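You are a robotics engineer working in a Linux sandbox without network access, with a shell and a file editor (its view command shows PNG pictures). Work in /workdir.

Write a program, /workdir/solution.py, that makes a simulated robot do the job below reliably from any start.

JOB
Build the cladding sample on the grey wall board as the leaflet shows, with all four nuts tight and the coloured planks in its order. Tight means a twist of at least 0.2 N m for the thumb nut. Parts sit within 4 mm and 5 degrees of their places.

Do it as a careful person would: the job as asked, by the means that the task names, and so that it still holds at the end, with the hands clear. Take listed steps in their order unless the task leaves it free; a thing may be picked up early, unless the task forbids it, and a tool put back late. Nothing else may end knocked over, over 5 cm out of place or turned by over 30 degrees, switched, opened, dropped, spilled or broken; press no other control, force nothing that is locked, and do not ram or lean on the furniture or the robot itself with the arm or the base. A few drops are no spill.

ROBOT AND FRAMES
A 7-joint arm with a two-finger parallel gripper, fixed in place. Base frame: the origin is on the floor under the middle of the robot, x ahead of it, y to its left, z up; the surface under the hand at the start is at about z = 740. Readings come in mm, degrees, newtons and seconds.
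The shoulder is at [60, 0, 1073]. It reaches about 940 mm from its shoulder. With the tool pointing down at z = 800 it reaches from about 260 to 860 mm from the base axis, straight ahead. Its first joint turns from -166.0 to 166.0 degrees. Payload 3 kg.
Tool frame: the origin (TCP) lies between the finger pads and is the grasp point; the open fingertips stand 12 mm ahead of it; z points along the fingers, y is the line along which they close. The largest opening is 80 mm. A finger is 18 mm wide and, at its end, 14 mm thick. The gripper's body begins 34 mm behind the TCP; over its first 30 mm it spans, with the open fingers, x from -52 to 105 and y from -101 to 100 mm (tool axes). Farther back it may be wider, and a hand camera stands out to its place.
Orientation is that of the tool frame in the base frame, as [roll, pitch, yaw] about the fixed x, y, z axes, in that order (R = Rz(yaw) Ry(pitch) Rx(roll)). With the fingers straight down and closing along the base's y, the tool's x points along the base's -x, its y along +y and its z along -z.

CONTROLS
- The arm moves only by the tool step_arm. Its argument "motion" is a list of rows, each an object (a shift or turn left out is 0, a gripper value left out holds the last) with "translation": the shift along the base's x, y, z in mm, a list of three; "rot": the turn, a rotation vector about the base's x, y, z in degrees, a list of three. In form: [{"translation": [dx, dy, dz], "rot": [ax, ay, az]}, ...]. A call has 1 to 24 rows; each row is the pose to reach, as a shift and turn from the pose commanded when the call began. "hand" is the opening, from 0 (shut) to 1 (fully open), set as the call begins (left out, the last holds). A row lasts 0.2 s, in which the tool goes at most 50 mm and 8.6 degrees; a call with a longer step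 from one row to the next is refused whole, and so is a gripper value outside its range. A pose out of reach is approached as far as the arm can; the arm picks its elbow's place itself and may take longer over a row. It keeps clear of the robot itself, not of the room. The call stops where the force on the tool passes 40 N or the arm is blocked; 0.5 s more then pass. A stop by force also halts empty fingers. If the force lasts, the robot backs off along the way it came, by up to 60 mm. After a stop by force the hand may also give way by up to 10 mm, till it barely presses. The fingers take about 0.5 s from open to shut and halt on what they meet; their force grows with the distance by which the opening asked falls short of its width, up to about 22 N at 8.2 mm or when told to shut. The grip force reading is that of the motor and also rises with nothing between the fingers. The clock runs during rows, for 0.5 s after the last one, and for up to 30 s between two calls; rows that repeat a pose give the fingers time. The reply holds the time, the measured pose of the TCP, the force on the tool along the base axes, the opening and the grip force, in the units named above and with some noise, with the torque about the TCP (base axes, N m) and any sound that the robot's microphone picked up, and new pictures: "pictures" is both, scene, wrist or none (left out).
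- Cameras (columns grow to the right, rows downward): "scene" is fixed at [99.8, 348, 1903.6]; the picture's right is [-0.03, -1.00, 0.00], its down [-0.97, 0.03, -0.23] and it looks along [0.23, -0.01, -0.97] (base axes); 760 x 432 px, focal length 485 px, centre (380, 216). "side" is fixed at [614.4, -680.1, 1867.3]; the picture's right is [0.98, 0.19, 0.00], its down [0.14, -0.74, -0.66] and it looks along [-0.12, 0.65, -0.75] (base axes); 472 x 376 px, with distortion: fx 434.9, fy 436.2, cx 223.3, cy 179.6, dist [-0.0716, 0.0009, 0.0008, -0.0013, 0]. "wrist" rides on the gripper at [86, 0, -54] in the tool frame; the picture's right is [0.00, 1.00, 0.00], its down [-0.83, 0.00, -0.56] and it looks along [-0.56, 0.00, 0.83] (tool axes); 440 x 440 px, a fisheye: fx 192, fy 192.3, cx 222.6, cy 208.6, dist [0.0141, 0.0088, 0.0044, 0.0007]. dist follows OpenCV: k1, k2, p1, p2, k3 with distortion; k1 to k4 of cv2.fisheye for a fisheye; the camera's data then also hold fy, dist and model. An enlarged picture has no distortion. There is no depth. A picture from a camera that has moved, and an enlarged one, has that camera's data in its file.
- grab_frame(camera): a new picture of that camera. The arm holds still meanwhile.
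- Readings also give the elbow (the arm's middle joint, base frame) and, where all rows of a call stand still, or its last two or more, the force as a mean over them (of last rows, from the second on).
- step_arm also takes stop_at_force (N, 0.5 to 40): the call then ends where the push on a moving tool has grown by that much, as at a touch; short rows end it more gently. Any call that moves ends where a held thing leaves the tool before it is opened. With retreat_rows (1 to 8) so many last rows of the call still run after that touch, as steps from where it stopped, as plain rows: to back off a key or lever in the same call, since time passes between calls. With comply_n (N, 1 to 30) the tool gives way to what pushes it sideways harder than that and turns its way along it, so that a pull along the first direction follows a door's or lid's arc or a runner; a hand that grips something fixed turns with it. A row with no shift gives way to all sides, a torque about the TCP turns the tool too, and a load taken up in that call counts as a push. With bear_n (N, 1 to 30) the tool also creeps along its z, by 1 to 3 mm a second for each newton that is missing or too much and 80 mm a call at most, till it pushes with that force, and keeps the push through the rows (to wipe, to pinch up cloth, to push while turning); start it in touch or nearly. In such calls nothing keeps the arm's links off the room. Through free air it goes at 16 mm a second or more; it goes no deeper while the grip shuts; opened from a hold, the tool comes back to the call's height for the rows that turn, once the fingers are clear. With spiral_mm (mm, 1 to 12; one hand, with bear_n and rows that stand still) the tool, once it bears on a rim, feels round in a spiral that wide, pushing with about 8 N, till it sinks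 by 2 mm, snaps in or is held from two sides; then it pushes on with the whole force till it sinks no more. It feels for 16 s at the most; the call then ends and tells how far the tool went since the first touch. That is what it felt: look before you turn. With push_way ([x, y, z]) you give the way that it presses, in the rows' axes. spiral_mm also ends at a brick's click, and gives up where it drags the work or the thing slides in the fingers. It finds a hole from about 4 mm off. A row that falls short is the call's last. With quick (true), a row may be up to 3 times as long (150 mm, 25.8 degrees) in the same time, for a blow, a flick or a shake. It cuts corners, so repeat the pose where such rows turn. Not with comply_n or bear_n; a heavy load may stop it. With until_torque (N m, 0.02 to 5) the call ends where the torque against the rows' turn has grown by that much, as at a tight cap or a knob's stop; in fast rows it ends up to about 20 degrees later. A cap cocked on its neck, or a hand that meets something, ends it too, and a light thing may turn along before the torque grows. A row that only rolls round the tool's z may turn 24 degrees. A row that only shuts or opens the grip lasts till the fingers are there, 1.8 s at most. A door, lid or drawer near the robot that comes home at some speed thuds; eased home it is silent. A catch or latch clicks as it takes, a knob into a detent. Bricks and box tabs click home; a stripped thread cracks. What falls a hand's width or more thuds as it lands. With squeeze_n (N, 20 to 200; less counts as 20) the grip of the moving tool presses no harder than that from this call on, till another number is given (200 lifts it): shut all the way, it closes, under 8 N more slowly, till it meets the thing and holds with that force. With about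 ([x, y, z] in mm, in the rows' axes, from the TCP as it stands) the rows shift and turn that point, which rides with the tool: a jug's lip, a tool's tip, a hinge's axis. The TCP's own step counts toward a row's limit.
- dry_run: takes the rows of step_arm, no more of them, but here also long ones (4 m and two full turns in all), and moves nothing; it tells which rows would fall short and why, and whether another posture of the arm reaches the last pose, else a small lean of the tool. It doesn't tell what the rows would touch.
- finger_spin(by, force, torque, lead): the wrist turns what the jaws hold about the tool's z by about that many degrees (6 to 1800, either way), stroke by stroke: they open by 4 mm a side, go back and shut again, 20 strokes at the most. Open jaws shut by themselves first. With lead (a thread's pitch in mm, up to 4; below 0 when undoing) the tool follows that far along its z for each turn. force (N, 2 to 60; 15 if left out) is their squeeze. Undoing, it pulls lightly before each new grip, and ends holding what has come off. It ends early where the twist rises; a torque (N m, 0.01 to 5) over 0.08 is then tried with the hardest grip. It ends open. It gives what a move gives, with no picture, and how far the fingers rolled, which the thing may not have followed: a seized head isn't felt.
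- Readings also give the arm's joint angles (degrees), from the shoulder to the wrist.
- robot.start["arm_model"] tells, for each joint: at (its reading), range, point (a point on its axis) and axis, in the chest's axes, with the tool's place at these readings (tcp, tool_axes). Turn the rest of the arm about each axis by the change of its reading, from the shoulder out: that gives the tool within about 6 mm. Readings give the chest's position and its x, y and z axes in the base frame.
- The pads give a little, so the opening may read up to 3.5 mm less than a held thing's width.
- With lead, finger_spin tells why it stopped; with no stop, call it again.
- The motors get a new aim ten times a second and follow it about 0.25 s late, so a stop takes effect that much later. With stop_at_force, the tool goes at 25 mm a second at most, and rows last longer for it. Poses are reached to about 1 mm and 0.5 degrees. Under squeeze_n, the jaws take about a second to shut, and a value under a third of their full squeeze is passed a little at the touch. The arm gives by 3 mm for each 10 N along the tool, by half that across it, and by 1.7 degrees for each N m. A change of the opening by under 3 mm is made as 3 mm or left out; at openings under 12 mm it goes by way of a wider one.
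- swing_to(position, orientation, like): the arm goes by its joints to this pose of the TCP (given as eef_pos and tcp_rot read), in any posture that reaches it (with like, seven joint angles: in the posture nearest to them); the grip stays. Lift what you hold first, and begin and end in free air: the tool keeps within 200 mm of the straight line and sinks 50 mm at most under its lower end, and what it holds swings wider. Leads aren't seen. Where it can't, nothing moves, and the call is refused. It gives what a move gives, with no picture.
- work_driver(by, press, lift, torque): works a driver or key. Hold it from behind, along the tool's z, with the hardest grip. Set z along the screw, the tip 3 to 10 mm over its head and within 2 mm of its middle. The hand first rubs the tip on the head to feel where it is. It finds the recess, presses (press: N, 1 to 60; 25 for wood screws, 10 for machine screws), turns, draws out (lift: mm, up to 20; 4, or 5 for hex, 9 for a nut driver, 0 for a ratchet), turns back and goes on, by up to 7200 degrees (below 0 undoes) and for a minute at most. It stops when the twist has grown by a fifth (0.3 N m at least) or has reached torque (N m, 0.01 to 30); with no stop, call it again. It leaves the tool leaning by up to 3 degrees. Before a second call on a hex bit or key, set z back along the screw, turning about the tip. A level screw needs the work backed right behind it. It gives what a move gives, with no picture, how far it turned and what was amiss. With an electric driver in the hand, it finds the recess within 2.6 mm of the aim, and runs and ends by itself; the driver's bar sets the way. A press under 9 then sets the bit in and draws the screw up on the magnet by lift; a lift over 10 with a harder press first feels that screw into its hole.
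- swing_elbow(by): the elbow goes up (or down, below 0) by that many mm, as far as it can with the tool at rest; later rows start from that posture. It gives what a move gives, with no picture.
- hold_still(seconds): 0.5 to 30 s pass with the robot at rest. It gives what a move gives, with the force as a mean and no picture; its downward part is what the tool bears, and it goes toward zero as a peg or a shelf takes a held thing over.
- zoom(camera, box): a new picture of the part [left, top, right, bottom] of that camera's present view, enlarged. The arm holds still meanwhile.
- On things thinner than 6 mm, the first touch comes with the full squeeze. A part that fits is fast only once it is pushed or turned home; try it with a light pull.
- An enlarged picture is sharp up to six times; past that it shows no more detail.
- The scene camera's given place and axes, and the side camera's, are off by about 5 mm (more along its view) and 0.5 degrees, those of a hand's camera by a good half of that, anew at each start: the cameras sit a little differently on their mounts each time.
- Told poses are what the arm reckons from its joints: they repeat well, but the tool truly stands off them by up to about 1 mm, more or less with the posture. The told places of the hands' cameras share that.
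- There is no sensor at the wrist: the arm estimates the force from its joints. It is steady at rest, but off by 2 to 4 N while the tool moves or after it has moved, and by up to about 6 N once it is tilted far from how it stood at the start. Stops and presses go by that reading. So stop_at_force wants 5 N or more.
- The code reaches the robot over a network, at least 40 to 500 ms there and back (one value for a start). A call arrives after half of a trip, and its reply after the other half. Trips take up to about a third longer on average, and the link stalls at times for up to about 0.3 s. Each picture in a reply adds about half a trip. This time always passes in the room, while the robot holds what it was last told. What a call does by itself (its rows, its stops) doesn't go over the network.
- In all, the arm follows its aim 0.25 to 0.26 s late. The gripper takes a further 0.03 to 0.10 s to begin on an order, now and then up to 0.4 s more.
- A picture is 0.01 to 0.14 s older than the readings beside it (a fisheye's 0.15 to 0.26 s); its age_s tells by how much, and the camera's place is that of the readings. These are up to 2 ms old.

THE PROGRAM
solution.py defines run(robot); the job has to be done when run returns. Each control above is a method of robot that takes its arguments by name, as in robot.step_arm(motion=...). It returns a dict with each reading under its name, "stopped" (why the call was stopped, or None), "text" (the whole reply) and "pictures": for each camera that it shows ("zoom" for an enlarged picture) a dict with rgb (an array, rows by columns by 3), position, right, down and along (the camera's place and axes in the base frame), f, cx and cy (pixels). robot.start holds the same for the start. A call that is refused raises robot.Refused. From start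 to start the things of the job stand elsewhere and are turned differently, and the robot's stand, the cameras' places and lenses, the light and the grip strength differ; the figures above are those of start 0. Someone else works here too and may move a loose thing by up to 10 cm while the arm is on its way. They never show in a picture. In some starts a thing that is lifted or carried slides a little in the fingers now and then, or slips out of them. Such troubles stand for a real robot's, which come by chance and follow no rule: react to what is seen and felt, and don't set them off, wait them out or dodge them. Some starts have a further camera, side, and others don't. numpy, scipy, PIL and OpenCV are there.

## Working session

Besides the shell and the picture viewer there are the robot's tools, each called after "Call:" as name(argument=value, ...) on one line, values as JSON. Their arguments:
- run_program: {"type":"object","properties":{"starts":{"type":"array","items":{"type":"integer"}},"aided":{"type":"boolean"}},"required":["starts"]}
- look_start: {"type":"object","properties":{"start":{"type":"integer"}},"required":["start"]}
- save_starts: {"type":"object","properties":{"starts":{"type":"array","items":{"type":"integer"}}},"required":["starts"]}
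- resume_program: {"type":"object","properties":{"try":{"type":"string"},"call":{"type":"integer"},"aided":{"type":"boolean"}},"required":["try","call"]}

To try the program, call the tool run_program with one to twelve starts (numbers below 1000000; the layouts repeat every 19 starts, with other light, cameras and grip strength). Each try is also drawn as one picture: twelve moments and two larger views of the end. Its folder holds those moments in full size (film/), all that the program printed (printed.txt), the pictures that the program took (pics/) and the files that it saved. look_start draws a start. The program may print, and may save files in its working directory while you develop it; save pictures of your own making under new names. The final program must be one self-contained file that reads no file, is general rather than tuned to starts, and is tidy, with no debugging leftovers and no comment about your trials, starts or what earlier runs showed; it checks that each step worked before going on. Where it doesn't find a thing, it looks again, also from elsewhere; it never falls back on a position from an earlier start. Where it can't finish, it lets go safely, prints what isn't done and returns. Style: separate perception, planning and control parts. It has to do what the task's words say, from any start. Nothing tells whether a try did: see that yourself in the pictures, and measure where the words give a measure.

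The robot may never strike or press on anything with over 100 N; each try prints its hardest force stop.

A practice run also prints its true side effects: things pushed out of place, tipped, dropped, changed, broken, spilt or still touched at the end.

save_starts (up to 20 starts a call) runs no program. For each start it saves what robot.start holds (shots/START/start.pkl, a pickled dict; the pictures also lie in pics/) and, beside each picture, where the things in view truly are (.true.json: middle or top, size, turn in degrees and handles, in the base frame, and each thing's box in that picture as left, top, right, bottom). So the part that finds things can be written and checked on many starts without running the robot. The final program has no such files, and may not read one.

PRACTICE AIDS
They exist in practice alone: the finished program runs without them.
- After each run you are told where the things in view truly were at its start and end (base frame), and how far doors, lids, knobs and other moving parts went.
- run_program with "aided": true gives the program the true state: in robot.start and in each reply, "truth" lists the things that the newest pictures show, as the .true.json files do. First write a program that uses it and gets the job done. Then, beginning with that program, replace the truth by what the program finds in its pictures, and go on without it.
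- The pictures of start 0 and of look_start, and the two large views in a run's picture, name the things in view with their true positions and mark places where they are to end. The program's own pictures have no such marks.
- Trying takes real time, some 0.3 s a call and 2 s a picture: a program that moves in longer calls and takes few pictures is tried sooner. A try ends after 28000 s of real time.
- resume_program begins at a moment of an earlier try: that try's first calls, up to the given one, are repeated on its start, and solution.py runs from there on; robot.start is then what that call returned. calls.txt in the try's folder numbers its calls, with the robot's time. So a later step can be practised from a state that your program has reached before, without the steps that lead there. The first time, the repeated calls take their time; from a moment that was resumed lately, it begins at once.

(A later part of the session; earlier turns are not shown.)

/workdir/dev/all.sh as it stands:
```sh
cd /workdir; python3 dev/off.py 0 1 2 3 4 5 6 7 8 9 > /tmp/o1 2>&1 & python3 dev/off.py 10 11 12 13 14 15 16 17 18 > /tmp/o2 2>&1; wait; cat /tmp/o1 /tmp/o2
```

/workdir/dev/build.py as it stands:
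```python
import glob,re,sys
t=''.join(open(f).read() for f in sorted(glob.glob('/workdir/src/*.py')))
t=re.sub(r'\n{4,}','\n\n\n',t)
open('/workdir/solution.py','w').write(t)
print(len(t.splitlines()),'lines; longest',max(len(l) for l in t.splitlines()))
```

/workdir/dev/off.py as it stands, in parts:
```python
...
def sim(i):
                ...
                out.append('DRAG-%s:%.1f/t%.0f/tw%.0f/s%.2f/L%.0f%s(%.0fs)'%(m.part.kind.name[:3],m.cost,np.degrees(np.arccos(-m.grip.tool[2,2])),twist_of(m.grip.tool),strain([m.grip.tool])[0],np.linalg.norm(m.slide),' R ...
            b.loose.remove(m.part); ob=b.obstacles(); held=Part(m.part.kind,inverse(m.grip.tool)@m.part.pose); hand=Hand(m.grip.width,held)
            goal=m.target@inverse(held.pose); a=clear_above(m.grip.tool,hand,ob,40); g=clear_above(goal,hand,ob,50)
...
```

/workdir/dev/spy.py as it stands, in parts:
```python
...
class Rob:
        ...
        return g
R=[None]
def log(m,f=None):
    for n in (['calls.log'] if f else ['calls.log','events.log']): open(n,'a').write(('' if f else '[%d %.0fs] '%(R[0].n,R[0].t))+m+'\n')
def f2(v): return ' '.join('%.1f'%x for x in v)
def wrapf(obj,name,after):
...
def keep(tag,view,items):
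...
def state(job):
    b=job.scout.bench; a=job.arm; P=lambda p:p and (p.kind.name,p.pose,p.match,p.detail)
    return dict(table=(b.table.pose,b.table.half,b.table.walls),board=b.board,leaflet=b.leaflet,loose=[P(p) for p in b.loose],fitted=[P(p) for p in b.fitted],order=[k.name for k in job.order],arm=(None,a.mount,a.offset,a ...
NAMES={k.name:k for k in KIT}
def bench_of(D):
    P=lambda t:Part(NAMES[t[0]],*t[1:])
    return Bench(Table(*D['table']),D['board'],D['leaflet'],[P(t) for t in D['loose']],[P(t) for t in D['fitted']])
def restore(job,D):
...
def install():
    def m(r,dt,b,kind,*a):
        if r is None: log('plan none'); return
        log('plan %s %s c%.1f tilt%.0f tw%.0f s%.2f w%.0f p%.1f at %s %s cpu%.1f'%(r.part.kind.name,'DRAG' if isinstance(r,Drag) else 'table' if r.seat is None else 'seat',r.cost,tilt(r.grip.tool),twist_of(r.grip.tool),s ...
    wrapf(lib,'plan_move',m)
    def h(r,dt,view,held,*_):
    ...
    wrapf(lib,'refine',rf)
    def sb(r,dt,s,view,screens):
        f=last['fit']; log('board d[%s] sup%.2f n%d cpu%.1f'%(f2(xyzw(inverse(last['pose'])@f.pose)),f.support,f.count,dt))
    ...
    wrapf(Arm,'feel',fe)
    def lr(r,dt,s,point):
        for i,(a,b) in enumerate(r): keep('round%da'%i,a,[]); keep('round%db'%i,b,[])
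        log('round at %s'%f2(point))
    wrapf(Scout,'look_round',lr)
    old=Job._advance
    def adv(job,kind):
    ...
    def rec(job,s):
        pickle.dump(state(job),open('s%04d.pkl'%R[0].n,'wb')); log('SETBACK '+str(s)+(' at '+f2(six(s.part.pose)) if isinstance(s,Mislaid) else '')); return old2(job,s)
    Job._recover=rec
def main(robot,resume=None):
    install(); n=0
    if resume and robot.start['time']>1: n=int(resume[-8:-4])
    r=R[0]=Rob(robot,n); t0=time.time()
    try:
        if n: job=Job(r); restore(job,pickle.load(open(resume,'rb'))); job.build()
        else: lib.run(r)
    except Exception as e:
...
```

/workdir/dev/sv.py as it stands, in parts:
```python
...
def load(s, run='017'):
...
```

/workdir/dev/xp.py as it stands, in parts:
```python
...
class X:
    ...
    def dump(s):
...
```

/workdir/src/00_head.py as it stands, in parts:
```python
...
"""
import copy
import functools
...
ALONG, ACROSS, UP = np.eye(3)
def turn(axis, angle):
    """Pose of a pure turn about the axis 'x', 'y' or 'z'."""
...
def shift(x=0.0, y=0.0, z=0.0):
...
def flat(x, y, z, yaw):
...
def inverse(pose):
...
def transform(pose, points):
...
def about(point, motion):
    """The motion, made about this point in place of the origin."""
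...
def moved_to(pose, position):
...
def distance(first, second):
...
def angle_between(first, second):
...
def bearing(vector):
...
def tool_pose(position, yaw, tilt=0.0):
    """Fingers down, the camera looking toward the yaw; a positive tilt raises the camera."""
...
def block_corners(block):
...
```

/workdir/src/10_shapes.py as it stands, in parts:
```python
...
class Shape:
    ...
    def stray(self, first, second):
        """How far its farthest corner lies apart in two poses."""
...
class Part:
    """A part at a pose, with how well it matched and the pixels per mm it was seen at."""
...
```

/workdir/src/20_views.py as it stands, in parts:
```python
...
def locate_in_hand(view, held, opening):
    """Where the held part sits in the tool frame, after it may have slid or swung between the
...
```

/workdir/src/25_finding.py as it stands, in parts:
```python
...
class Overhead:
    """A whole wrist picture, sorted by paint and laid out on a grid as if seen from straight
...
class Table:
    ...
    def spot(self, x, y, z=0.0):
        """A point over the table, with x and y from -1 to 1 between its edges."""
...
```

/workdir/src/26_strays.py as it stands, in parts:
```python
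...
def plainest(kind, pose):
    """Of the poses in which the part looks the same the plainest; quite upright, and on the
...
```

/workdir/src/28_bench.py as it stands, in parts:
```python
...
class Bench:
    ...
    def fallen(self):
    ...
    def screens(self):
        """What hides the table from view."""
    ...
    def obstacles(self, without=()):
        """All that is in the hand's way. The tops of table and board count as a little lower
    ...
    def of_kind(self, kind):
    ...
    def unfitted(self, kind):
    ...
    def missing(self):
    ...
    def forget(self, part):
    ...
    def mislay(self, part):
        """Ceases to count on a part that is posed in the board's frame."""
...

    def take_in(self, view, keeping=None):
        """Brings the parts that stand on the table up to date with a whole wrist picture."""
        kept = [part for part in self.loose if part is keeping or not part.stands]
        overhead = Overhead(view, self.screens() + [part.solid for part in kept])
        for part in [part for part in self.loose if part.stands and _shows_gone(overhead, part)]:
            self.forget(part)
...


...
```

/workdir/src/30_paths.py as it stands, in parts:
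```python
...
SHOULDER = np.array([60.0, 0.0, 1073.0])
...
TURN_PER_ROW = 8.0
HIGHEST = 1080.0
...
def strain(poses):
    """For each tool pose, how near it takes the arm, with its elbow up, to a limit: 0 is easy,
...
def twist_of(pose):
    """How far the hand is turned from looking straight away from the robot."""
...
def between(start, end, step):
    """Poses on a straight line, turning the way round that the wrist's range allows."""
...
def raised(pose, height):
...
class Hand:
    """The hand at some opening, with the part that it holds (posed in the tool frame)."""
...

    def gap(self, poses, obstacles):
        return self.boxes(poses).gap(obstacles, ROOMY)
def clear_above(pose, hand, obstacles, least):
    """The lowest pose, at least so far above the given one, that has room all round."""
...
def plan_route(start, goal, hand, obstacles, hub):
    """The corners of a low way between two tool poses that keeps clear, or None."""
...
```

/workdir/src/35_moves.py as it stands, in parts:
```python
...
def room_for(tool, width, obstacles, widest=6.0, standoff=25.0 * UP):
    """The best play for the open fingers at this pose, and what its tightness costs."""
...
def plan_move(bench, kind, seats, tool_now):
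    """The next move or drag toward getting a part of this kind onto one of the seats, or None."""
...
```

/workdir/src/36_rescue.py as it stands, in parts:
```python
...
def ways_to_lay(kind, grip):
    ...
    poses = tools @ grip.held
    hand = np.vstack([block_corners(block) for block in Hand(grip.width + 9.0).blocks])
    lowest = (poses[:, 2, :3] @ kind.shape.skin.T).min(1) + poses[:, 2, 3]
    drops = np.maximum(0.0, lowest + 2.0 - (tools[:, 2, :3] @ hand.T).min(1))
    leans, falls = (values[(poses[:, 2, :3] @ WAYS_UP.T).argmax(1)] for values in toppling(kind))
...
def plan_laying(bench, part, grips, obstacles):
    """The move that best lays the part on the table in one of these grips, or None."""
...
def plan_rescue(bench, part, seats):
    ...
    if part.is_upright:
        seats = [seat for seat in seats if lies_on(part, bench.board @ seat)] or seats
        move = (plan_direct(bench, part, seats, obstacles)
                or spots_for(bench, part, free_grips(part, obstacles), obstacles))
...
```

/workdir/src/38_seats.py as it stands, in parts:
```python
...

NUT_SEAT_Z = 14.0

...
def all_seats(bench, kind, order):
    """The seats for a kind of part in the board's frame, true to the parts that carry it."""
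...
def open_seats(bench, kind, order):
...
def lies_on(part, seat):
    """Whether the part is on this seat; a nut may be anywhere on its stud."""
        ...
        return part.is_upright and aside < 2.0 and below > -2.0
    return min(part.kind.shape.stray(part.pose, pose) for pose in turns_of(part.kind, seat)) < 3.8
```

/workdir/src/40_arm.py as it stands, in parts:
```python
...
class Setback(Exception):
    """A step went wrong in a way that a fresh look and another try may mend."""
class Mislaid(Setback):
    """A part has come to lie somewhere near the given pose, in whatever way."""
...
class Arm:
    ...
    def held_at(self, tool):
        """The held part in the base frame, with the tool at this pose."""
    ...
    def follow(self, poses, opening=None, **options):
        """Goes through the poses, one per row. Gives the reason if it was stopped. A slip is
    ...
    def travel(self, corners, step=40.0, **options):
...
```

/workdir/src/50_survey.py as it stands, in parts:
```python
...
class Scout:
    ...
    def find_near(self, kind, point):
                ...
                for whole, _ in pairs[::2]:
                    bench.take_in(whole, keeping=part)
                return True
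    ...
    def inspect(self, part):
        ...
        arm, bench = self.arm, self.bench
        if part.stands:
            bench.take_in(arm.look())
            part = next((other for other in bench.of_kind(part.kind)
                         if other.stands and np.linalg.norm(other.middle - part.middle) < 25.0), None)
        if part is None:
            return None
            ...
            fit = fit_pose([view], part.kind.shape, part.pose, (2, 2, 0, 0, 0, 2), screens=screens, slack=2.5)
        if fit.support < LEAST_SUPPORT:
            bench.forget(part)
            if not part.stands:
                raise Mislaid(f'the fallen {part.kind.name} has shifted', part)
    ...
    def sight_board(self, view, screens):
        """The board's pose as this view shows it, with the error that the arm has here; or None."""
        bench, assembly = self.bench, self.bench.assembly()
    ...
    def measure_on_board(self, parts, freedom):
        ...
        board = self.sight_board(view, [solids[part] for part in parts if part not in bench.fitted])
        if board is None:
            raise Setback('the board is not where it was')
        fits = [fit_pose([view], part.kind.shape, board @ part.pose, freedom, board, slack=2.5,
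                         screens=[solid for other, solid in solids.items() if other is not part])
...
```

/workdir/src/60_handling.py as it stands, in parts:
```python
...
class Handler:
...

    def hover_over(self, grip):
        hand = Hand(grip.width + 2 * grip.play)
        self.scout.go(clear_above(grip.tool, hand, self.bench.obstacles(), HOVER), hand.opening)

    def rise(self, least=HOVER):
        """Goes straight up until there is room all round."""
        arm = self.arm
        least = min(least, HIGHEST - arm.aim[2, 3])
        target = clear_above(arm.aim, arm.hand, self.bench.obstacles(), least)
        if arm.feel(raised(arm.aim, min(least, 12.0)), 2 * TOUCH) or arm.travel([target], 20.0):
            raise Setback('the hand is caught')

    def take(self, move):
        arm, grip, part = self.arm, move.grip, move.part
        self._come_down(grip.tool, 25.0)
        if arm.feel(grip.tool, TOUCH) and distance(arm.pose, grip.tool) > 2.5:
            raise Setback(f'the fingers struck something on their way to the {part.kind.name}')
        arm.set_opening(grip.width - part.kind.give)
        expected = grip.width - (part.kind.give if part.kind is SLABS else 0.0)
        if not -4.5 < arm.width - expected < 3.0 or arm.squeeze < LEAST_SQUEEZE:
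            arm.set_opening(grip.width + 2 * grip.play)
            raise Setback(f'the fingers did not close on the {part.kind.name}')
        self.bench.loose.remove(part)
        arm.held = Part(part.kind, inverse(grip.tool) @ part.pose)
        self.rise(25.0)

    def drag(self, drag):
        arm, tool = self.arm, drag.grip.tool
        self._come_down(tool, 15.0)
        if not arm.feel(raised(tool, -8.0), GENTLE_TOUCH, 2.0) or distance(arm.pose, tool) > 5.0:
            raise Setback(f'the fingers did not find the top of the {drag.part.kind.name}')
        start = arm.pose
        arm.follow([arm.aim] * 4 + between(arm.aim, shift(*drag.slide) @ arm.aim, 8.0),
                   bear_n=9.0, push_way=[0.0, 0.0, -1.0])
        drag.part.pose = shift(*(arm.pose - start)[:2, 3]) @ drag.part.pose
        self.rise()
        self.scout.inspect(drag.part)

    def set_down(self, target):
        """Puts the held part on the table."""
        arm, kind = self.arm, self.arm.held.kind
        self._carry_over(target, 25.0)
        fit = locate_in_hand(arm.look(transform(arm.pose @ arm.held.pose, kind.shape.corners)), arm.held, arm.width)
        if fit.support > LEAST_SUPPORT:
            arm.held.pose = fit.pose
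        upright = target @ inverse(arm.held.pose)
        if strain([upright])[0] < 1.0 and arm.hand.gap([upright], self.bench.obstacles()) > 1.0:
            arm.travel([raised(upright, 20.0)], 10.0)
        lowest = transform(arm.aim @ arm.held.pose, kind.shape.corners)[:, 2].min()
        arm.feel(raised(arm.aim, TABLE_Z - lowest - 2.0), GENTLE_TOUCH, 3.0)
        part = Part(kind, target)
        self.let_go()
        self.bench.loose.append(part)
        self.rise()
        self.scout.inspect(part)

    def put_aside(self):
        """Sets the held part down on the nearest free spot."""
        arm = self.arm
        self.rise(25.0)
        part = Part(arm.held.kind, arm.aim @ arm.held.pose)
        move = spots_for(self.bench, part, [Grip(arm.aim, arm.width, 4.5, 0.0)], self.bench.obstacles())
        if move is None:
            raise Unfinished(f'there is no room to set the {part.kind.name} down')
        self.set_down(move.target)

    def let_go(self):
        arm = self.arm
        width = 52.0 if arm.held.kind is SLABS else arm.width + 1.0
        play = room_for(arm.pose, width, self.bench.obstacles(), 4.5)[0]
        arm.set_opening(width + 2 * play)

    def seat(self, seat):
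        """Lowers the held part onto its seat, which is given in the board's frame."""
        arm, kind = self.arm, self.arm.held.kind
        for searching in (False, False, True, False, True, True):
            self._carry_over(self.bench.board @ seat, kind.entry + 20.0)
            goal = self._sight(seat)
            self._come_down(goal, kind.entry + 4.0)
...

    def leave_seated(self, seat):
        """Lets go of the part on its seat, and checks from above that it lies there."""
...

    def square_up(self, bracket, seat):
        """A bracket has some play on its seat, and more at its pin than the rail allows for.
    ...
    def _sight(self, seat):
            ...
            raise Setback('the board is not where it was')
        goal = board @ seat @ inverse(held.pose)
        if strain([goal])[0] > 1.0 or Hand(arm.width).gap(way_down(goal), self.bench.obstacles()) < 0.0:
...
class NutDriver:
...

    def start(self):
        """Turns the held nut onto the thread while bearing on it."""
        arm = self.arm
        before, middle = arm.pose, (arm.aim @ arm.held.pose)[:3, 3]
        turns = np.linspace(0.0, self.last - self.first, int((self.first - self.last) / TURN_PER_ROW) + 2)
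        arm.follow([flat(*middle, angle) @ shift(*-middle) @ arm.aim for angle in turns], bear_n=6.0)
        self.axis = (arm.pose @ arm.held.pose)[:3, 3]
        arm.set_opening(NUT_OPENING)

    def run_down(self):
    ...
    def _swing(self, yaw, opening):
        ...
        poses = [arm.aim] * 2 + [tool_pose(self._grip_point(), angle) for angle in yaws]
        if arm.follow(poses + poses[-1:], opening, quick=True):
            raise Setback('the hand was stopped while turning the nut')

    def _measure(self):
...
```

```bash
cd /workdir && python3 - <<'EOF'
def sub(f,a,b):
    t=open(f).read(); assert t.count(a)==1,(f,a,t.count(a))
    open(f,'w').write(t.replace(a,b))
sub('src/28_bench.py','''    def take_in(self, view, keeping=None):
        """Brings the parts that stand on the table up to date with a whole wrist picture."""
        kept = [part for part in self.loose if part is keeping or not part.stands]
        overhead = Overhead(view, self.screens() + [part.solid for part in kept])
''','''    def take_in(self, view):
        """Brings the parts that stand on the table up to date with a whole wrist picture."""
        overhead = Overhead(view, self.screens() + [part.solid for part in self.fallen()])
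''')
sub('src/50_survey.py','bench.take_in(whole, keeping=part)','bench.take_in(whole)')

f='src/60_handling.py'
t=open(f).read()
i=t.index('    def hover_over'); j=t.index('    def drag(')
t=t[:i]+'''    def hover_over(self, grip):
        hand = Hand(grip.width + 2 * grip.play)
        ready = shift(*grip.standoff) @ grip.tool
        self.scout.go(clear_above(ready, hand, self.bench.obstacles(), HOVER - 25.0), hand.opening)

    def rise(self, least=HOVER):
        """Goes straight up until there is room all round."""
        arm = self.arm
        least = min(least, HIGHEST - arm.aim[2, 3])
        target = clear_above(arm.aim, arm.hand, self.bench.obstacles(), least)
        caught = arm.feel(raised(arm.aim, min(least, 12.0)), 2 * TOUCH)
        if caught and arm.held:
            part = arm.held_at(arm.pose)
            self.let_go()
            raise Mislaid(f'the {part.kind.name} cannot be lifted', part)
        if caught or arm.travel([target], 20.0):
            raise Setback('the hand is caught')

    def grasp(self, part, grip):
        """Closes the fingers on a part that the hand hovers over."""
        arm, kind = self.arm, part.kind
        ready, width = shift(*grip.standoff) @ grip.tool, grip.width - kind.give
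        self._come_down(ready, 0.0)
        if not arm.feel(grip.tool, TOUCH) or distance(arm.pose, grip.tool) < 2.5:
            arm.set_opening(width if kind.give else 0.0)
            if max(width - 4.5, 0.3 * width) < arm.width < width + 3.0 and arm.squeeze > LEAST_SQUEEZE:
                self.bench.loose.remove(part)
                arm.held = Part(kind, grip.held)
                return
            arm.set_opening(grip.width + 2 * grip.play)
        arm.feel(ready, 2 * TOUCH)
        self.bench.forget(part)
        raise Mislaid(f'the fingers did not get hold of the {kind.name}', part)

    def take(self, move):
        self.grasp(move.part, move.grip)
        self.rise(25.0)

'''+t[j:]
i=t.index('    def set_down('); j=t.index('    def seat(')
t=t[:i]+'''    def set_down(self, target):
        """Puts the held part on the table, or as near to that as the hand can come."""
        arm, kind = self.arm, self.arm.held.kind
        self._carry_over(target, 25.0)
        view = arm.look(transform(arm.pose @ arm.held.pose, kind.shape.corners))
        fit = locate_in_hand(view, arm.held, arm.width)
        if fit.support > LEAST_SUPPORT:
            arm.held.pose = fit.pose
        tool = target @ inverse(arm.held.pose)
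        if strain([tool])[0] < 1.0 and Hand(arm.width).gap([tool], self.bench.obstacles()) > 1.0:
            arm.travel([raised(tool, 20.0)], 10.0)
        lowest = min(transform(arm.aim @ arm.held.pose, kind.shape.skin)[:, 2].min() - 2.0 * 0,
                     Hand(arm.width + 9.0).lowest(arm.aim) + 1.0)
        arm.feel(raised(arm.aim, TABLE_Z - lowest - 2.0), GENTLE_TOUCH, 3.0)
        part = arm.held_at(arm.pose)
        part.pose = plainest(kind, part.pose)
        self.let_go()
        if abs(arm.aim[2, 1]) > 0.05 or not part.stands:
            arm.feel(arm.aim @ shift(z=-30.0), 2 * TOUCH)
            raise Mislaid(f'the {kind.name} was left to settle', part)
        self.bench.loose.append(part)
        self.rise()
        if not self.scout.inspect(part):
            raise Mislaid(f'the {kind.name} does not stand where it was put', part)

    def put_aside(self):
        """Sets the held part down on the nearest free spot."""
        arm = self.arm
        self.rise(25.0)
        part, grip = arm.held_at(arm.aim), Grip(arm.aim, arm.held.pose, arm.width, 4.5, 0.0)
        move = plan_laying(self.bench, part, [grip], self.bench.obstacles())
        if move is None:
            raise Unfinished(f'there is no room to set the {part.kind.name} down')
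        self.set_down(move.target)

    def let_go(self):
        arm = self.arm
        width = arm.width + 1.0 + arm.held.kind.give
        play = room_for(arm.pose, width, self.bench.obstacles(), 4.5)[0]
        arm.set_opening(width + 2 * play)

'''+t[j:]
t=t.replace(" - 2.0 * 0,",",")
i=t.index('    def leave_seated('); j=t.index('    def square_up(')
t=t[:i]+'''    def check_seated(self, part, seat):
        """Checks from above that the fitted part lies on its seat."""
        fit, = self.scout.measure_on_board([part], (3.0, 3.0, 1.0, part.kind is not RAILS, 1.0, 3.0))
        if fit.support < LEAST_SUPPORT or not lies_on(Part(part.kind, fit.pose), seat):
            raise Setback(f'the {part.kind.name} does not lie on its seat')
        part.pose = flat(*fit.pose[:2, 3], seat[2, 3], bearing(fit.pose[:3, 0]))

'''+t[j:]
t=t.replace('''        if board is None:
            raise Setback('the board is not where it was')
        goal = board @ seat''','''        goal = board @ seat''')
t=t.replace('''    def start(self):
        """Turns the held nut onto the thread while bearing on it."""
        arm = self.arm
        before, middle = arm.pose, (arm.aim @ arm.held.pose)[:3, 3]
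        turns = np.linspace(0.0, self.last - self.first, int((self.first - self.last) / TURN_PER_ROW) + 2)
        arm.follow([flat(*middle, angle) @ shift(*-middle) @ arm.aim for angle in turns], bear_n=6.0)
        self.axis = (arm.pose @ arm.held.pose)[:3, 3]
        arm.set_opening(NUT_OPENING)
''','''    def starting_grip(self, nut):
        """The grip, at the start of a stroke, on a nut that is on the stud already."""
        tool = tool_pose(nut.pose[:3, 3] + self.GRIP_HEIGHT * UP, self.first)
        return Grip(tool, inverse(tool) @ nut.pose, NUT_OPENING - 5.0, 2.5, 0.0)

    def start(self):
        """Turns the held nut onto the thread while bearing on it, unless it is well on already."""
        arm = self.arm
        middle = arm.held_at(arm.aim).pose[:3, 3]
        if middle[2] > self.axis[2] - 4.0:
            turns = np.linspace(0.0, self.last - self.first, int((self.first - self.last) / TURN_PER_ROW) + 2)
            arm.follow([about(middle, turn('z', angle)) @ arm.aim for angle in turns], bear_n=6.0)
        self.nut.pose[2, 3] += min(0.0, middle[2] - self.axis[2])
        self.axis = arm.held_at(arm.pose).pose[:3, 3]
        arm.set_opening(NUT_OPENING)
''')
t=t.replace('''        if arm.follow(poses + poses[-1:], opening, quick=True):
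            raise''','''        if arm.follow(poses + poses[-1:], opening, quick=True):
            arm.set_opening(NUT_OPENING)
            raise''')
open(f,'w').write(t)

sub('src/30_paths.py','''    def gap(self, poses, obstacles):''','''    def lowest(self, poses):
        """The height of the empty hand's lowest point at each pose."""
        corners = np.vstack([block_corners(block) for block in self.blocks])
        return (poses[..., 2, :3] @ corners.T).min(-1) + poses[..., 2, 3]

    def gap(self, poses, obstacles):''')
sub('src/36_rescue.py','''    hand = np.vstack([block_corners(block) for block in Hand(grip.width + 9.0).blocks])
''','')
sub('src/36_rescue.py','''lowest + 2.0 - (tools[:, 2, :3] @ hand.T).min(1))''','''lowest + 2.0 - Hand(grip.width + 9.0).lowest(tools))''')

sub('src/50_survey.py','''        """The board's pose as this view shows it, with the error that the arm has here; or None."""''','''        """The board's pose as this view shows it, with the error that the arm has here."""''')
sub('src/50_survey.py','''        if fit.support < LEAST_SUPPORT:
            return None
        bench.board =''','''        if fit.support < LEAST_SUPPORT:
            raise Setback('the board is not where it was')
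        bench.board =''')
sub('src/50_survey.py','''        if board is None:
            raise Setback('the board is not where it was')
        fits =''','''        fits =''')
EOF
cat > src/70_job.py <<'EOF'


# ======================================================================================
# The job
# ======================================================================================

TRIES_PER_PART = 20


class Job:
    """Takes the leaflet's steps in their order."""

    def __init__(self, robot):
        self.arm = Arm(robot)
        self.scout = Scout(self.arm)
        self.order = self.handler = self.bench = None

    def do(self):
        for tries_left in (2, 1, 0):
            try:
                self.order = self.scout.open_up()
                break
            except (Setback, Unfinished):
                if not tries_left:
                    raise
        self.bench, self.handler = self.scout.bench, Handler(self.scout)
        self.build()

    @property
    def steps(self):
        return [PADS, BRACKETS, NUTS, SLABS, RAILS, *(self.order or PLANKS)]

    def build(self):
        for _ in range(3):
            for kind in self.steps:
                while self.bench.unfitted(kind):
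                    self._fit_one(kind)
            try:
                self._check_planks()
                self.scout.withdraw()
                return
            except Setback as setback:
                self._recover(setback)
        raise Unfinished('the last look at the planks was not satisfactory')

    def give_up(self, reason):
        """Lets go safely, takes the hand away, and tells what is not done."""
        if self.handler:
            with contextlib.suppress(Exception):
                if self.arm.held:
                    self.handler.put_aside()
            with contextlib.suppress(Exception):
                if self.arm.held:
                    self.arm.feel(raised(self.arm.aim, TABLE_Z - self.arm.aim[2, 3]), GENTLE_TOUCH)
                    self.handler.let_go()
                self.handler.rise()
                self.scout.withdraw()
        counts = [(self.bench.unfitted(kind) if self.bench else kind.count, kind) for kind in self.steps]
        left = ', '.join(f'{count} x {kind.name}' for count, kind in counts if count)
        print(f'The job is not done: {reason}. Not fitted: {left or "nothing"}.')

    def _fit_one(self, kind):
        wanted = self.bench.unfitted(kind)
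        for _ in range(TRIES_PER_PART):
            try:
                self._advance(kind)
            except Setback as setback:
                self._recover(setback)
            if self.bench.unfitted(kind) < wanted:
                return
        raise Unfinished(f'a {kind.name} could not be fitted')

    def _plan(self, kind):
        bench, scout = self.bench, self.scout
        if not bench.of_kind(kind):
            scout.search(kinds=[kind])
        if not bench.of_kind(kind):
            scout.hunt(kind)
        move = plan_move(bench, kind, open_seats(bench, kind, self.order), self.arm.aim)
        if move is None:
            raise Unfinished(f'a {kind.name} lies where the hand cannot get at it')
        return move

    def _approach(self, kind):
        """The next move, planned from a close look at its part, with the hand over that part."""
        move, looked_twice = self._plan(kind), False
        for _ in range(6):
            self.handler.hover_over(move.grip)
            part, former = self.scout.inspect(move.part), move.grip.tool
            move = self._plan(kind)
            if move.part is part:
                alike = distance(move.grip.tool, former) < 20.0 and angle_between(move.grip.tool, former) < 10.0
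                if alike or looked_twice:
                    self.handler.hover_over(move.grip)
                    return move
                looked_twice = True
        raise Setback(f'no {kind.name} was found where it was expected')

    def _advance(self, kind):
        move = self._approach(kind)
        if isinstance(move, Drag):
            self.handler.drag(move)
        elif move.seat is None:
            self.handler.take(move)
            self.handler.set_down(move.target)
        elif kind is NUTS:
            self._screw_on(move)
        else:
            self._put_on(move)

    @contextlib.contextmanager
    def _on_trial(self, part):
        """After a setback in here, this part on the board has to be looked for afresh."""
        try:
            yield
        except Setback:
            self.bench.mislay(part)
            raise

    def _put_on(self, move):
        bench, handler = self.bench, self.handler
        seat = inverse(bench.board) @ move.target
        part = Part(move.part.kind, seat)
        if move.part.kind.shape.stray(move.part.pose, move.target) < SEAT_TOLERANCE:
            bench.loose.remove(move.part)
        else:
            handler.take(move)
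            handler.seat(seat)
            handler.let_go()
        bench.fitted.append(part)
        with self._on_trial(part):
            handler.rise(min(HOVER, move.target[2, 3] + 110.0 - self.arm.aim[2, 3]))
            handler.check_seated(part, seat)
            if part.kind is BRACKETS:
                handler.square_up(part, seat)

    def _screw_on(self, move):
        bench, handler, driver = self.bench, self.handler, NutDriver(self.scout, move.seat)
        if lies_on(move.part, bench.board @ move.seat):
            grip = driver.starting_grip(move.part)
            handler.hover_over(grip)
            handler.grasp(move.part, grip)
        else:
            handler.take(move)
            handler.seat(driver.starting_seat())
        driver.start()
        with self._on_trial(driver.nut):
            driver.run_down()
            driver.tighten()
        nut = Part(NUTS, moved_to(move.seat, (*move.seat[:2, 3], NUT_SEAT_Z)))
        bench.fitted.append(nut)
        handler.rise()
        bracket = min((part for part in bench.fitted if part.kind is BRACKETS),
                      key=lambda part: distance(part.pose, nut.pose))
        fit, _ = self.scout.measure_on_board([bracket, nut], (1.0, 1.0, 0.5, 0.0, 0.0, 2.0))
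        if fit.support > LEAST_SUPPORT:
            bracket.pose = flat(*fit.pose[:2, 3], bracket.pose[2, 3], bearing(fit.pose[:3, 0]))

    def _check_planks(self):
        """Looks once more at each plank, as fitting a later one may have disturbed it."""
        bench = self.bench
        for part in [part for part in bench.fitted if part.kind in PLANKS]:
            above = transform(bench.board, part.middle) + 100.0 * UP
            self.scout.go_near(tool_pose(above, bearing(above - SHOULDER) + twist_of(self.arm.aim)))
            with self._on_trial(part):
                self.handler.check_seated(part, all_seats(bench, part.kind, self.order)[0])

    def _recover(self, setback):
        """Frees the hand, and finds the board and all that was mislaid."""
        bench, scout = self.bench, self.scout
        for _ in range(6):
            if isinstance(setback, Mislaid):
                bench.mislaid.append(setback.part)
            try:
                if self.arm.held:
                    self.handler.put_aside()
                self.handler.rise()
                if self.arm.is_contorted:
                    scout.withdraw()
                scout.relocate_board()
                while bench.mislaid:
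                    scout.hunt(bench.mislaid[0].kind)
                    bench.vanished.append(bench.mislaid.pop(0))
                return
            except Setback as other:
                setback = other
        raise Unfinished(str(setback))


def run(robot):
    job = Job(robot)
    try:
        job.do()
    except Exception as reason:
        job.give_up(reason)
EOF
sed -i 's/^import copy$/import contextlib\nimport copy/' src/00_head.py
sed -i 's/^NUT_SEAT_Z = 14.0$/NUT_SEAT_Z = 14.0\nSEAT_TOLERANCE = 3.8/; s/for pose in turns_of(part.kind, seat)) < 3.8/for pose in turns_of(part.kind, seat)) < SEAT_TOLERANCE/' src/38_seats.py; cat src/38_seats.py | tail -12
```

```text
def open_seats(bench, kind, order):
    return [seat for seat in all_seats(bench, kind, order)
            if not any(part.kind is kind and distance(part.pose, seat) < 25.0 for part in bench.fitted)]


def lies_on(part, seat):
    """Whether the part is on this seat; a nut may be anywhere on its stud."""
    if part.kind is NUTS:
        aside, below = np.linalg.norm((part.pose - seat)[:2, 3]), (seat - part.pose)[2, 3]
        return part.is_upright and aside < 2.0 and below > -2.0
    return min(part.kind.shape.stray(part.pose, pose) for pose in turns_of(part.kind, seat)) < SEAT_TOLERANCE
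```

```bash
cd /workdir && python3 - <<'EOF'
def sub(f,a,b):
    t=open(f).read(); assert t.count(a)==1,(f,a,t.count(a))
    open(f,'w').write(t.replace(a,b))
f='src/70_job.py'
sub(f,'''        if move.part.kind.shape.stray(move.part.pose, move.target) < SEAT_TOLERANCE:
            bench.loose.remove(move.part)
''','''        there_already = lies_on(move.part, move.target)
        if there_already:
            bench.loose.remove(move.part)
''')
sub(f,'''            handler.rise(min(HOVER, move.target[2, 3] + 110.0 - self.arm.aim[2, 3]))
''','''            handler.rise(0.0 if there_already else HOVER)
''')
sub(f,'''                if self.arm.is_contorted:
                    scout.withdraw()
                scout.relocate_board()
                while bench.mislaid:
                    scout.hunt(bench.mislaid[0].kind)
                    bench.vanished.append(bench.mislaid.pop(0))
''','''                if not bench.mislaid:
                    bench.take_in(self.arm.look())
                if self.arm.is_contorted:
                    scout.withdraw()
                scout.relocate_board()
                while bench.mislaid:
                    if bench.mislaid[0].kind in bench.missing():
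                        scout.hunt(bench.mislaid[0].kind)
                    bench.vanished.append(bench.mislaid.pop(0))
''')
sub('src/60_handling.py','''        self.bench.forget(part)
        raise Mislaid(f'the fingers did not get hold of the {kind.name}', part)
''','''        if part.stands:
            raise Setback(f'the fingers did not get hold of the {kind.name}')
        self.bench.forget(part)
        raise Mislaid(f'the fingers did not get hold of the fallen {kind.name}', part)
''')
# the adopted pose must be the very turn in which the part lies
sub('src/36_rescue.py','''        seats = [seat for seat in seats if lies_on(part, bench.board @ seat)] or seats
''','''        seats = [seat for seat in seats if lies_on(part, bench.board @ seat)] or seats
''')

f='dev/spy.py'
sub(f,"arm=(None,a.mount,a.offset,a.aim,P(a.held)))","arm=(None,a.mount,a.offset,a.aim,P(a.held)),mislaid=[P(p) for p in b.mislaid],vanished=[P(p) for p in b.vanished])")
sub(f,"[P(t) for t in D['fitted']])","[P(t) for t in D['fitted']],[P(t) for t in D.get('mislaid',[])],[P(t) for t in D.get('vanished',[])])")
sub(f,"""    def lr(r,dt,s,point):
        for i,(a,b) in enumerate(r): keep('round%da'%i,a,[]); keep('round%db'%i,b,[])
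        log('round at %s'%f2(point))
    wrapf(Scout,'look_round',lr)
""","""    def lr(r,dt,s,point,half):
        log('round at %s'%f2(point))
    wrapf(Scout,'look_round',lr)
    def ff(r,dt,pairs,table,kind,*a):
        it=[(kind.shape,r.pose)] if r else []
        for i,(a,b) in enumerate(pairs): keep('round%da'%i,a,[]); keep('round%db'%i,b,it)
        log('FOUND %s %s cpu%.1f'%(kind.name,r and 'm%.2f mid[%s] up[%s] stands %s'%(r.match,f2(r.middle),f2(10*r.pose[2,:3]),r.stands),dt))
    wrapf(lib,'find_fallen',ff)
    def sw(r,dt,a,pose,part=1.0): log('swing %.2f off %.1f/%.1f q%s'%(part,distance(a.pose,pose),angle_between(a.pose,pose),np.round(a.joints)),f='calls.log')
    wrapf(Arm,'swing_to',sw)
    gu=Job.give_up
    def give(job,e): log('GIVEUP '+''.join(traceback.format_exception(e))); gu(job,e)
    Job.give_up=give
    co=Handler._carry_over
    def carry(h,target,height):
        a=h.arm; k=a.held.kind.name.split()[-1]; CARRIES[k]=CARRIES.get(k,0)+1; inj=DROPS.get((k,CARRIES[k]))
        if inj:
            frac,up,roll=inj; tool=clear_above(target@inverse(a.held.pose),a.hand,h.bench.obstacles(),height)
            c=plan_route(a.aim,tool,a.hand,h.bench.obstacles(),h.bench.hub); ps=[p for s,e in zip([a.aim]+c,c) for p in between(s,e,30.)]
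            a.follow(ps[:max(1,int(frac*len(ps)))])
            if up: a.travel([raised(a.aim,up)])
            if roll: a.travel([a.aim@turn('y',roll)])
            part=a.held_at(a.aim); log('INJECT drop '+k); a.set_opening(min(80,a.width+14)); a.set_opening(0.0)
            raise Mislaid('the %s slipped (injected)'%k,part)
        return co(h,target,height)
    Handler._carry_over=carry
""")
sub(f,"R=[None]\n","R=[None]; CARRIES={}; DROPS={}\n")
sub(f,"""def main(robot,resume=None):
    install(); n=0
""","""def main(robot,resume=None,drops=None):
    install(); n=0
    if drops=='random':
        g=np.random.default_rng(int(abs(np.asarray(robot.start['pictures']['wrist']['rgb'],int).sum())))
        for k,ns in dict(pad=(1,4),bracket=(1,4),nut=(1,4),slab=(1,),rail=(1,),plank=(1,4)).items():
            for i in ns: DROPS[k,i]=(g.uniform(.2,1),g.choice([0,0,30]),0)
    elif drops: DROPS.update(drops)
""")
sub(f,"""        if n: job=Job(r); restore(job,pickle.load(open(resume,'rb'))); job.build()
""","""        if n:
            job=Job(r); D=pickle.load(open(resume,'rb')); restore(job,D)
            try:
                if D.get('setback'): m,p=D['setback']; job._recover(Mislaid(m,Part(NAMES[p[0]],p[1])) if p else Setback(m))
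                job.build()
            except Exception as e: job.give_up(e)
""")
sub(f,"""        pickle.dump(state(job),open('s%04d.pkl'%R[0].n,'wb')); log('SETBACK""","""        pickle.dump(dict(state(job),setback=(str(s),isinstance(s,Mislaid) and (s.part.kind.name,s.part.pose))),open('s%04d.pkl'%R[0].n,'wb')); log('SETBACK""")
sub(f,"def sb(r,dt,s,view,screens):","def sb(r,dt,s,view,screens):")
sub(f,"        log('plan %s %s c%.1f","        if not r.part.stands and not isinstance(r,Drag): log('rescue roll%.0f lay incl%.0f roll%.0f up[%s]'%(np.degrees(np.arcsin(r.grip.tool[2,1])),np.degrees(np.arccos(np.clip(-(r.target@inverse(r.grip.held))[2,2],-1,1))),np.degrees(np.arcsin((r.target@inverse(r.grip.held))[2,1])),f2(10*r.target[2,:3])))\n        log('plan %s %s c%.1f")
sub('dev/off.py',"held=Part(m.part.kind,inverse(m.grip.tool)@m.part.pose)","held=Part(m.part.kind,m.grip.held)")
EOF
cat > dev/use.sh <<'EOF'
#!/bin/bash
# use.sh [runs/NNN_startX/s####.pkl|-] [drops expr]  -> dev wrapper as solution.py
if [ -n "$1" ] && [ "$1" != "-" ]; then r=",resume='/workdir/$1'"; fi
if [ -n "$2" ]; then d=",drops=$2"; fi
printf "import sys; sys.path.insert(0,'/workdir/dev')\nimport spy\ndef run(robot): spy.main(robot$r$d)\n" > /workdir/solution.py
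EOF
python3 -c "
import sys; sys.path.insert(0,'dev'); import spy; print('ok')"; python3 -m pyflakes --version; python3 dev/build.py && python3 -m pyflakes solution.py; python3 --version; timeout 500 bash dev/all.sh
```

```text
ok
2843 lines; longest 115
Python 3.13.15
0 5s DRAG-pad:0.9/t0/tw40/s0.00/L60(2s)
1 4s DRAG-pad:3.9/t22/tw-28/s0.48/L90(1s) >braPIN:11.1/t33/p6.0
2 3s bra:3.9/t-12/p6.0 >red:4.7/t24/p6.0 bla:3.8/t0/p6.0
3 3s pad:6.9/t24/p6.0 >braPIN:10.1/t-23/p6.0 red:6.7/t-12/p6.0
4 4s >braPIN:14.0/t42/p6.0 DRAG-whi:9.0/t37/tw182/s0.88/L90(1s) whi:4.6/t24/p6.0
5 8s pad:3.5/t12/p6.0 >braPIN:8.8/t-23/p6.0 >braPIN:8.5/t-12/p6.0(2s) DRAG-sla:3.8/t22/tw0/s0.23/L60(1s) sla:7.5/t-12/p2.6 gre:3.6/t0/p6.0 >red:7.6/t-23/p6.0
6 4s >bra:4.7/t-23/p6.0
7 4s pad:3.7/t12/p6.0 rai:3.7/t0/p2.9 DRAG-whi:3.6/t22/tw0/s0.43/L60(1s) gre:3.7/t0/p6.0
8 5s >braPIN:8.7/t12/p6.0 DRAG-red:1.8/t22/tw0/s0.00/L60(1s)
9 18s >bra:1.0/t0/p6.0(2s) DRAG-bra:1.5/t12/tw18/s0.04/L35(6s) DRAG-bra:0.9/t0/tw49/s0.00/L35(5s) DRAG-pad:8.8/t30/tw186/s0.87/L125(1s) >braPIN:6.3/t0/p6.0 gre:3.8/t0/p6.0 >red:7.2/t-23/p6.0
10 5s >braPIN:7.1/t0/p6.0 bra:5.2/t-23/p6.0 DRAG-red:3.1/t37/tw0/s0.15/L90(2s)
11 5s bra:6.6/t33/p6.0 >braPIN:6.2/t0/p6.0 DRAG-red:1.8/t22/tw0/s0.00/L60(1s)
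12 4s pad:4.6/t-12/p6.0 >braPIN:6.2/t0/p6.0 gre:3.5/t0/p6.0 red:4.9/t-12/p6.0
13 4s >pad:5.1/t-23/p6.0 >braPIN:10.4/t24/p6.0 red:3.8/t0/p6.0
14 6s DRAG-pad:5.0/t22/tw49/s0.63/L60(2s) pad:3.9/t-12/p6.0 >braPIN:11.2/t-32/p6.0 gre:3.6/t0/p6.0
15 5s >braPIN:9.1/t-23/p6.0 DRAG-red:2.7/t37/tw0/s0.06/L90(2s)
16 3s bra:4.1/t-12/p6.0 >bra:5.8/t-32/p6.0 >red:4.9/t-12/p6.0
17 5s DRAG-pad:1.5/t0/tw30/s0.00/L35(2s) >pad:0.8/t0/p6.0 pad:4.6/t12/p6.0 >bra:7.0/t-32/p6.0 red:4.4/t0/p6.0
18 5s >bra:1.1/t12/p6.0 >pad:6.4/t24/p6.0 >braPIN:8.2/t12/p6.0 DRAG-red:2.5/t22/tw-1/s0.12/L90(2s)
python3.13: No module named pyflakes
python3.13: No module named pyflakes
```

```bash
cd /workdir && python3 - <<'EOF'
import sys; sys.path.insert(0,'dev')
from lib import *
f='runs/031_start38/s0268.pkl'; D=pickle.load(open(f,'rb'))
D['setback']=('nut slipped',('thumb nut',flat(434.4,430,844,0))); pickle.dump(D,open(f,'wb'))
EOF
grep -a "^ .26[5-8] " runs/031_start38/calls.log | cut -c1-150; dev/use.sh runs/031_start38/s0268.pkl "{('nut',2):(.5,0,0),('slab',1):(.9,0,0),('rail',1):(.95,0,0),('rail',3):(.4,20,0),('plank',1):(.9,0,0),('plank',4):(1,10,0)}"
```

```text
 .265  3 {'hand': 0.0} p[370.3, 135.4, 759.8] w26.7 g36 F[0.8, -2.0, 0.4] T-0.29 q[14, 18, 2, 162, -35, 1, -131]  
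 .266  3 {'stop_at_force': 20.0} p[370.2, 135.5, 771.3] w26.7 g36 F[2.1, -0.3, -1.8] T-0.31 q[9, 15, 6, 162, -33, 4, -133]  
 .267  2  p[370.3, 135.5, 784.1] w26.7 g36 F[2.3, -0.3, -0.2] T-0.38 q[4, 12, 13, 164, -29, 6, -136]  
 .268  20  p[434.3, 398.9, 864.0] w0.0 g28 F[1.3, -0.9, -0.1] T-0.19 q[12, 23, 34, 127, -22, 35, -62] stopped in row 14: the held thing left the tool;
```

Call:
resume_program(try="031_start38", call=268)

```text
start 38: the program ran to its end; ended at 1472 s after 465 calls; force stops 0; side effects: none; picture: runs/032_start38/film.png
truly, at the start (base frame, mm): wall board middle [455.0, 371.0, 767.0], turned -45.0 degrees; thermal pad middle [216.0, 516.0, 745.0], turned -14.0 degrees; wall bracket middle [127.0, 456.0, 764.0], turned -12.0 degrees; thermal pad middle [16.0, 616.0, 745.0], turned 151.0 degrees; wall bracket middle [333.0, 703.0, 764.0], turned -177.0 degrees; thermal pad middle [158.0, 725.0, 745.0], turned 119.0 degrees; wall bracket middle [91.0, 656.0, 764.0], turned 29.0 degrees; thermal pad middle [160.0, 585.0, 745.0], turned -117.0 degrees; wall bracket middle [268.0, 600.0, 764.0], turned 40.0 degrees; insulation slab middle [714.0, -63.0, 760.0], turned -116.0 degrees; carrier rail middle [257.0, 458.0, 752.0], turned 47.0 degrees; carrier rail middle [567.0, 203.0, 752.0], turned 48.0 degrees; white plank middle [655.0, 123.0, 750.0], turned -50.0 degrees; green plank middle [476.0, 20.0, 750.0], turned -52.0 degrees; red plank middle [734.0, 201.0, 750.0], turned 149.0 degrees; black plank middle [580.0, 60.0, 750.0], turned -41.0 degrees
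truly, at the end (base frame, mm): wall board middle [455.0, 370.0, 767.0], turned -46.0 degrees; thermal pad middle [455.0, 497.0, 765.0], turned -46.0 degrees; wall bracket middle [572.0, 358.0, 794.0], turned -46.0 degrees; thermal pad middle [581.0, 368.0, 765.0], turned -45.0 degrees; wall bracket middle [338.0, 382.0, 794.0], turned 134.0 degrees; thermal pad middle [455.0, 243.0, 765.0], turned 135.0 degrees; wall bracket middle [464.0, 253.0, 794.0], turned 135.0 degrees; thermal pad middle [328.0, 372.0, 765.0], turned 134.0 degrees; wall bracket middle [445.0, 488.0, 794.0], turned -46.0 degrees; insulation slab middle [505.0, 328.0, 812.0], turned -59.0 degrees; carrier rail middle [257.0, 458.0, 752.0], turned 47.0 degrees; carrier rail middle [567.0, 203.0, 752.0], turned 48.0 degrees; white plank middle [655.0, 123.0, 750.0], turned -50.0 degrees; green plank middle [476.0, 20.0, 750.0], turned -52.0 degrees; red plank middle [734.0, 201.0, 750.0], turned 149.0 degrees; black plank middle [580.0, 60.0, 750.0], turned -41.0 degrees
The job is not done: index 0 is out of bounds for axis 0 with size 0. Not fitted: 1 x slab, 2 x rail, 1 x white plank, 1 x green plank, 1 x red plank, 1 x black plank.
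calls 733 real 2364 cpu 44
```

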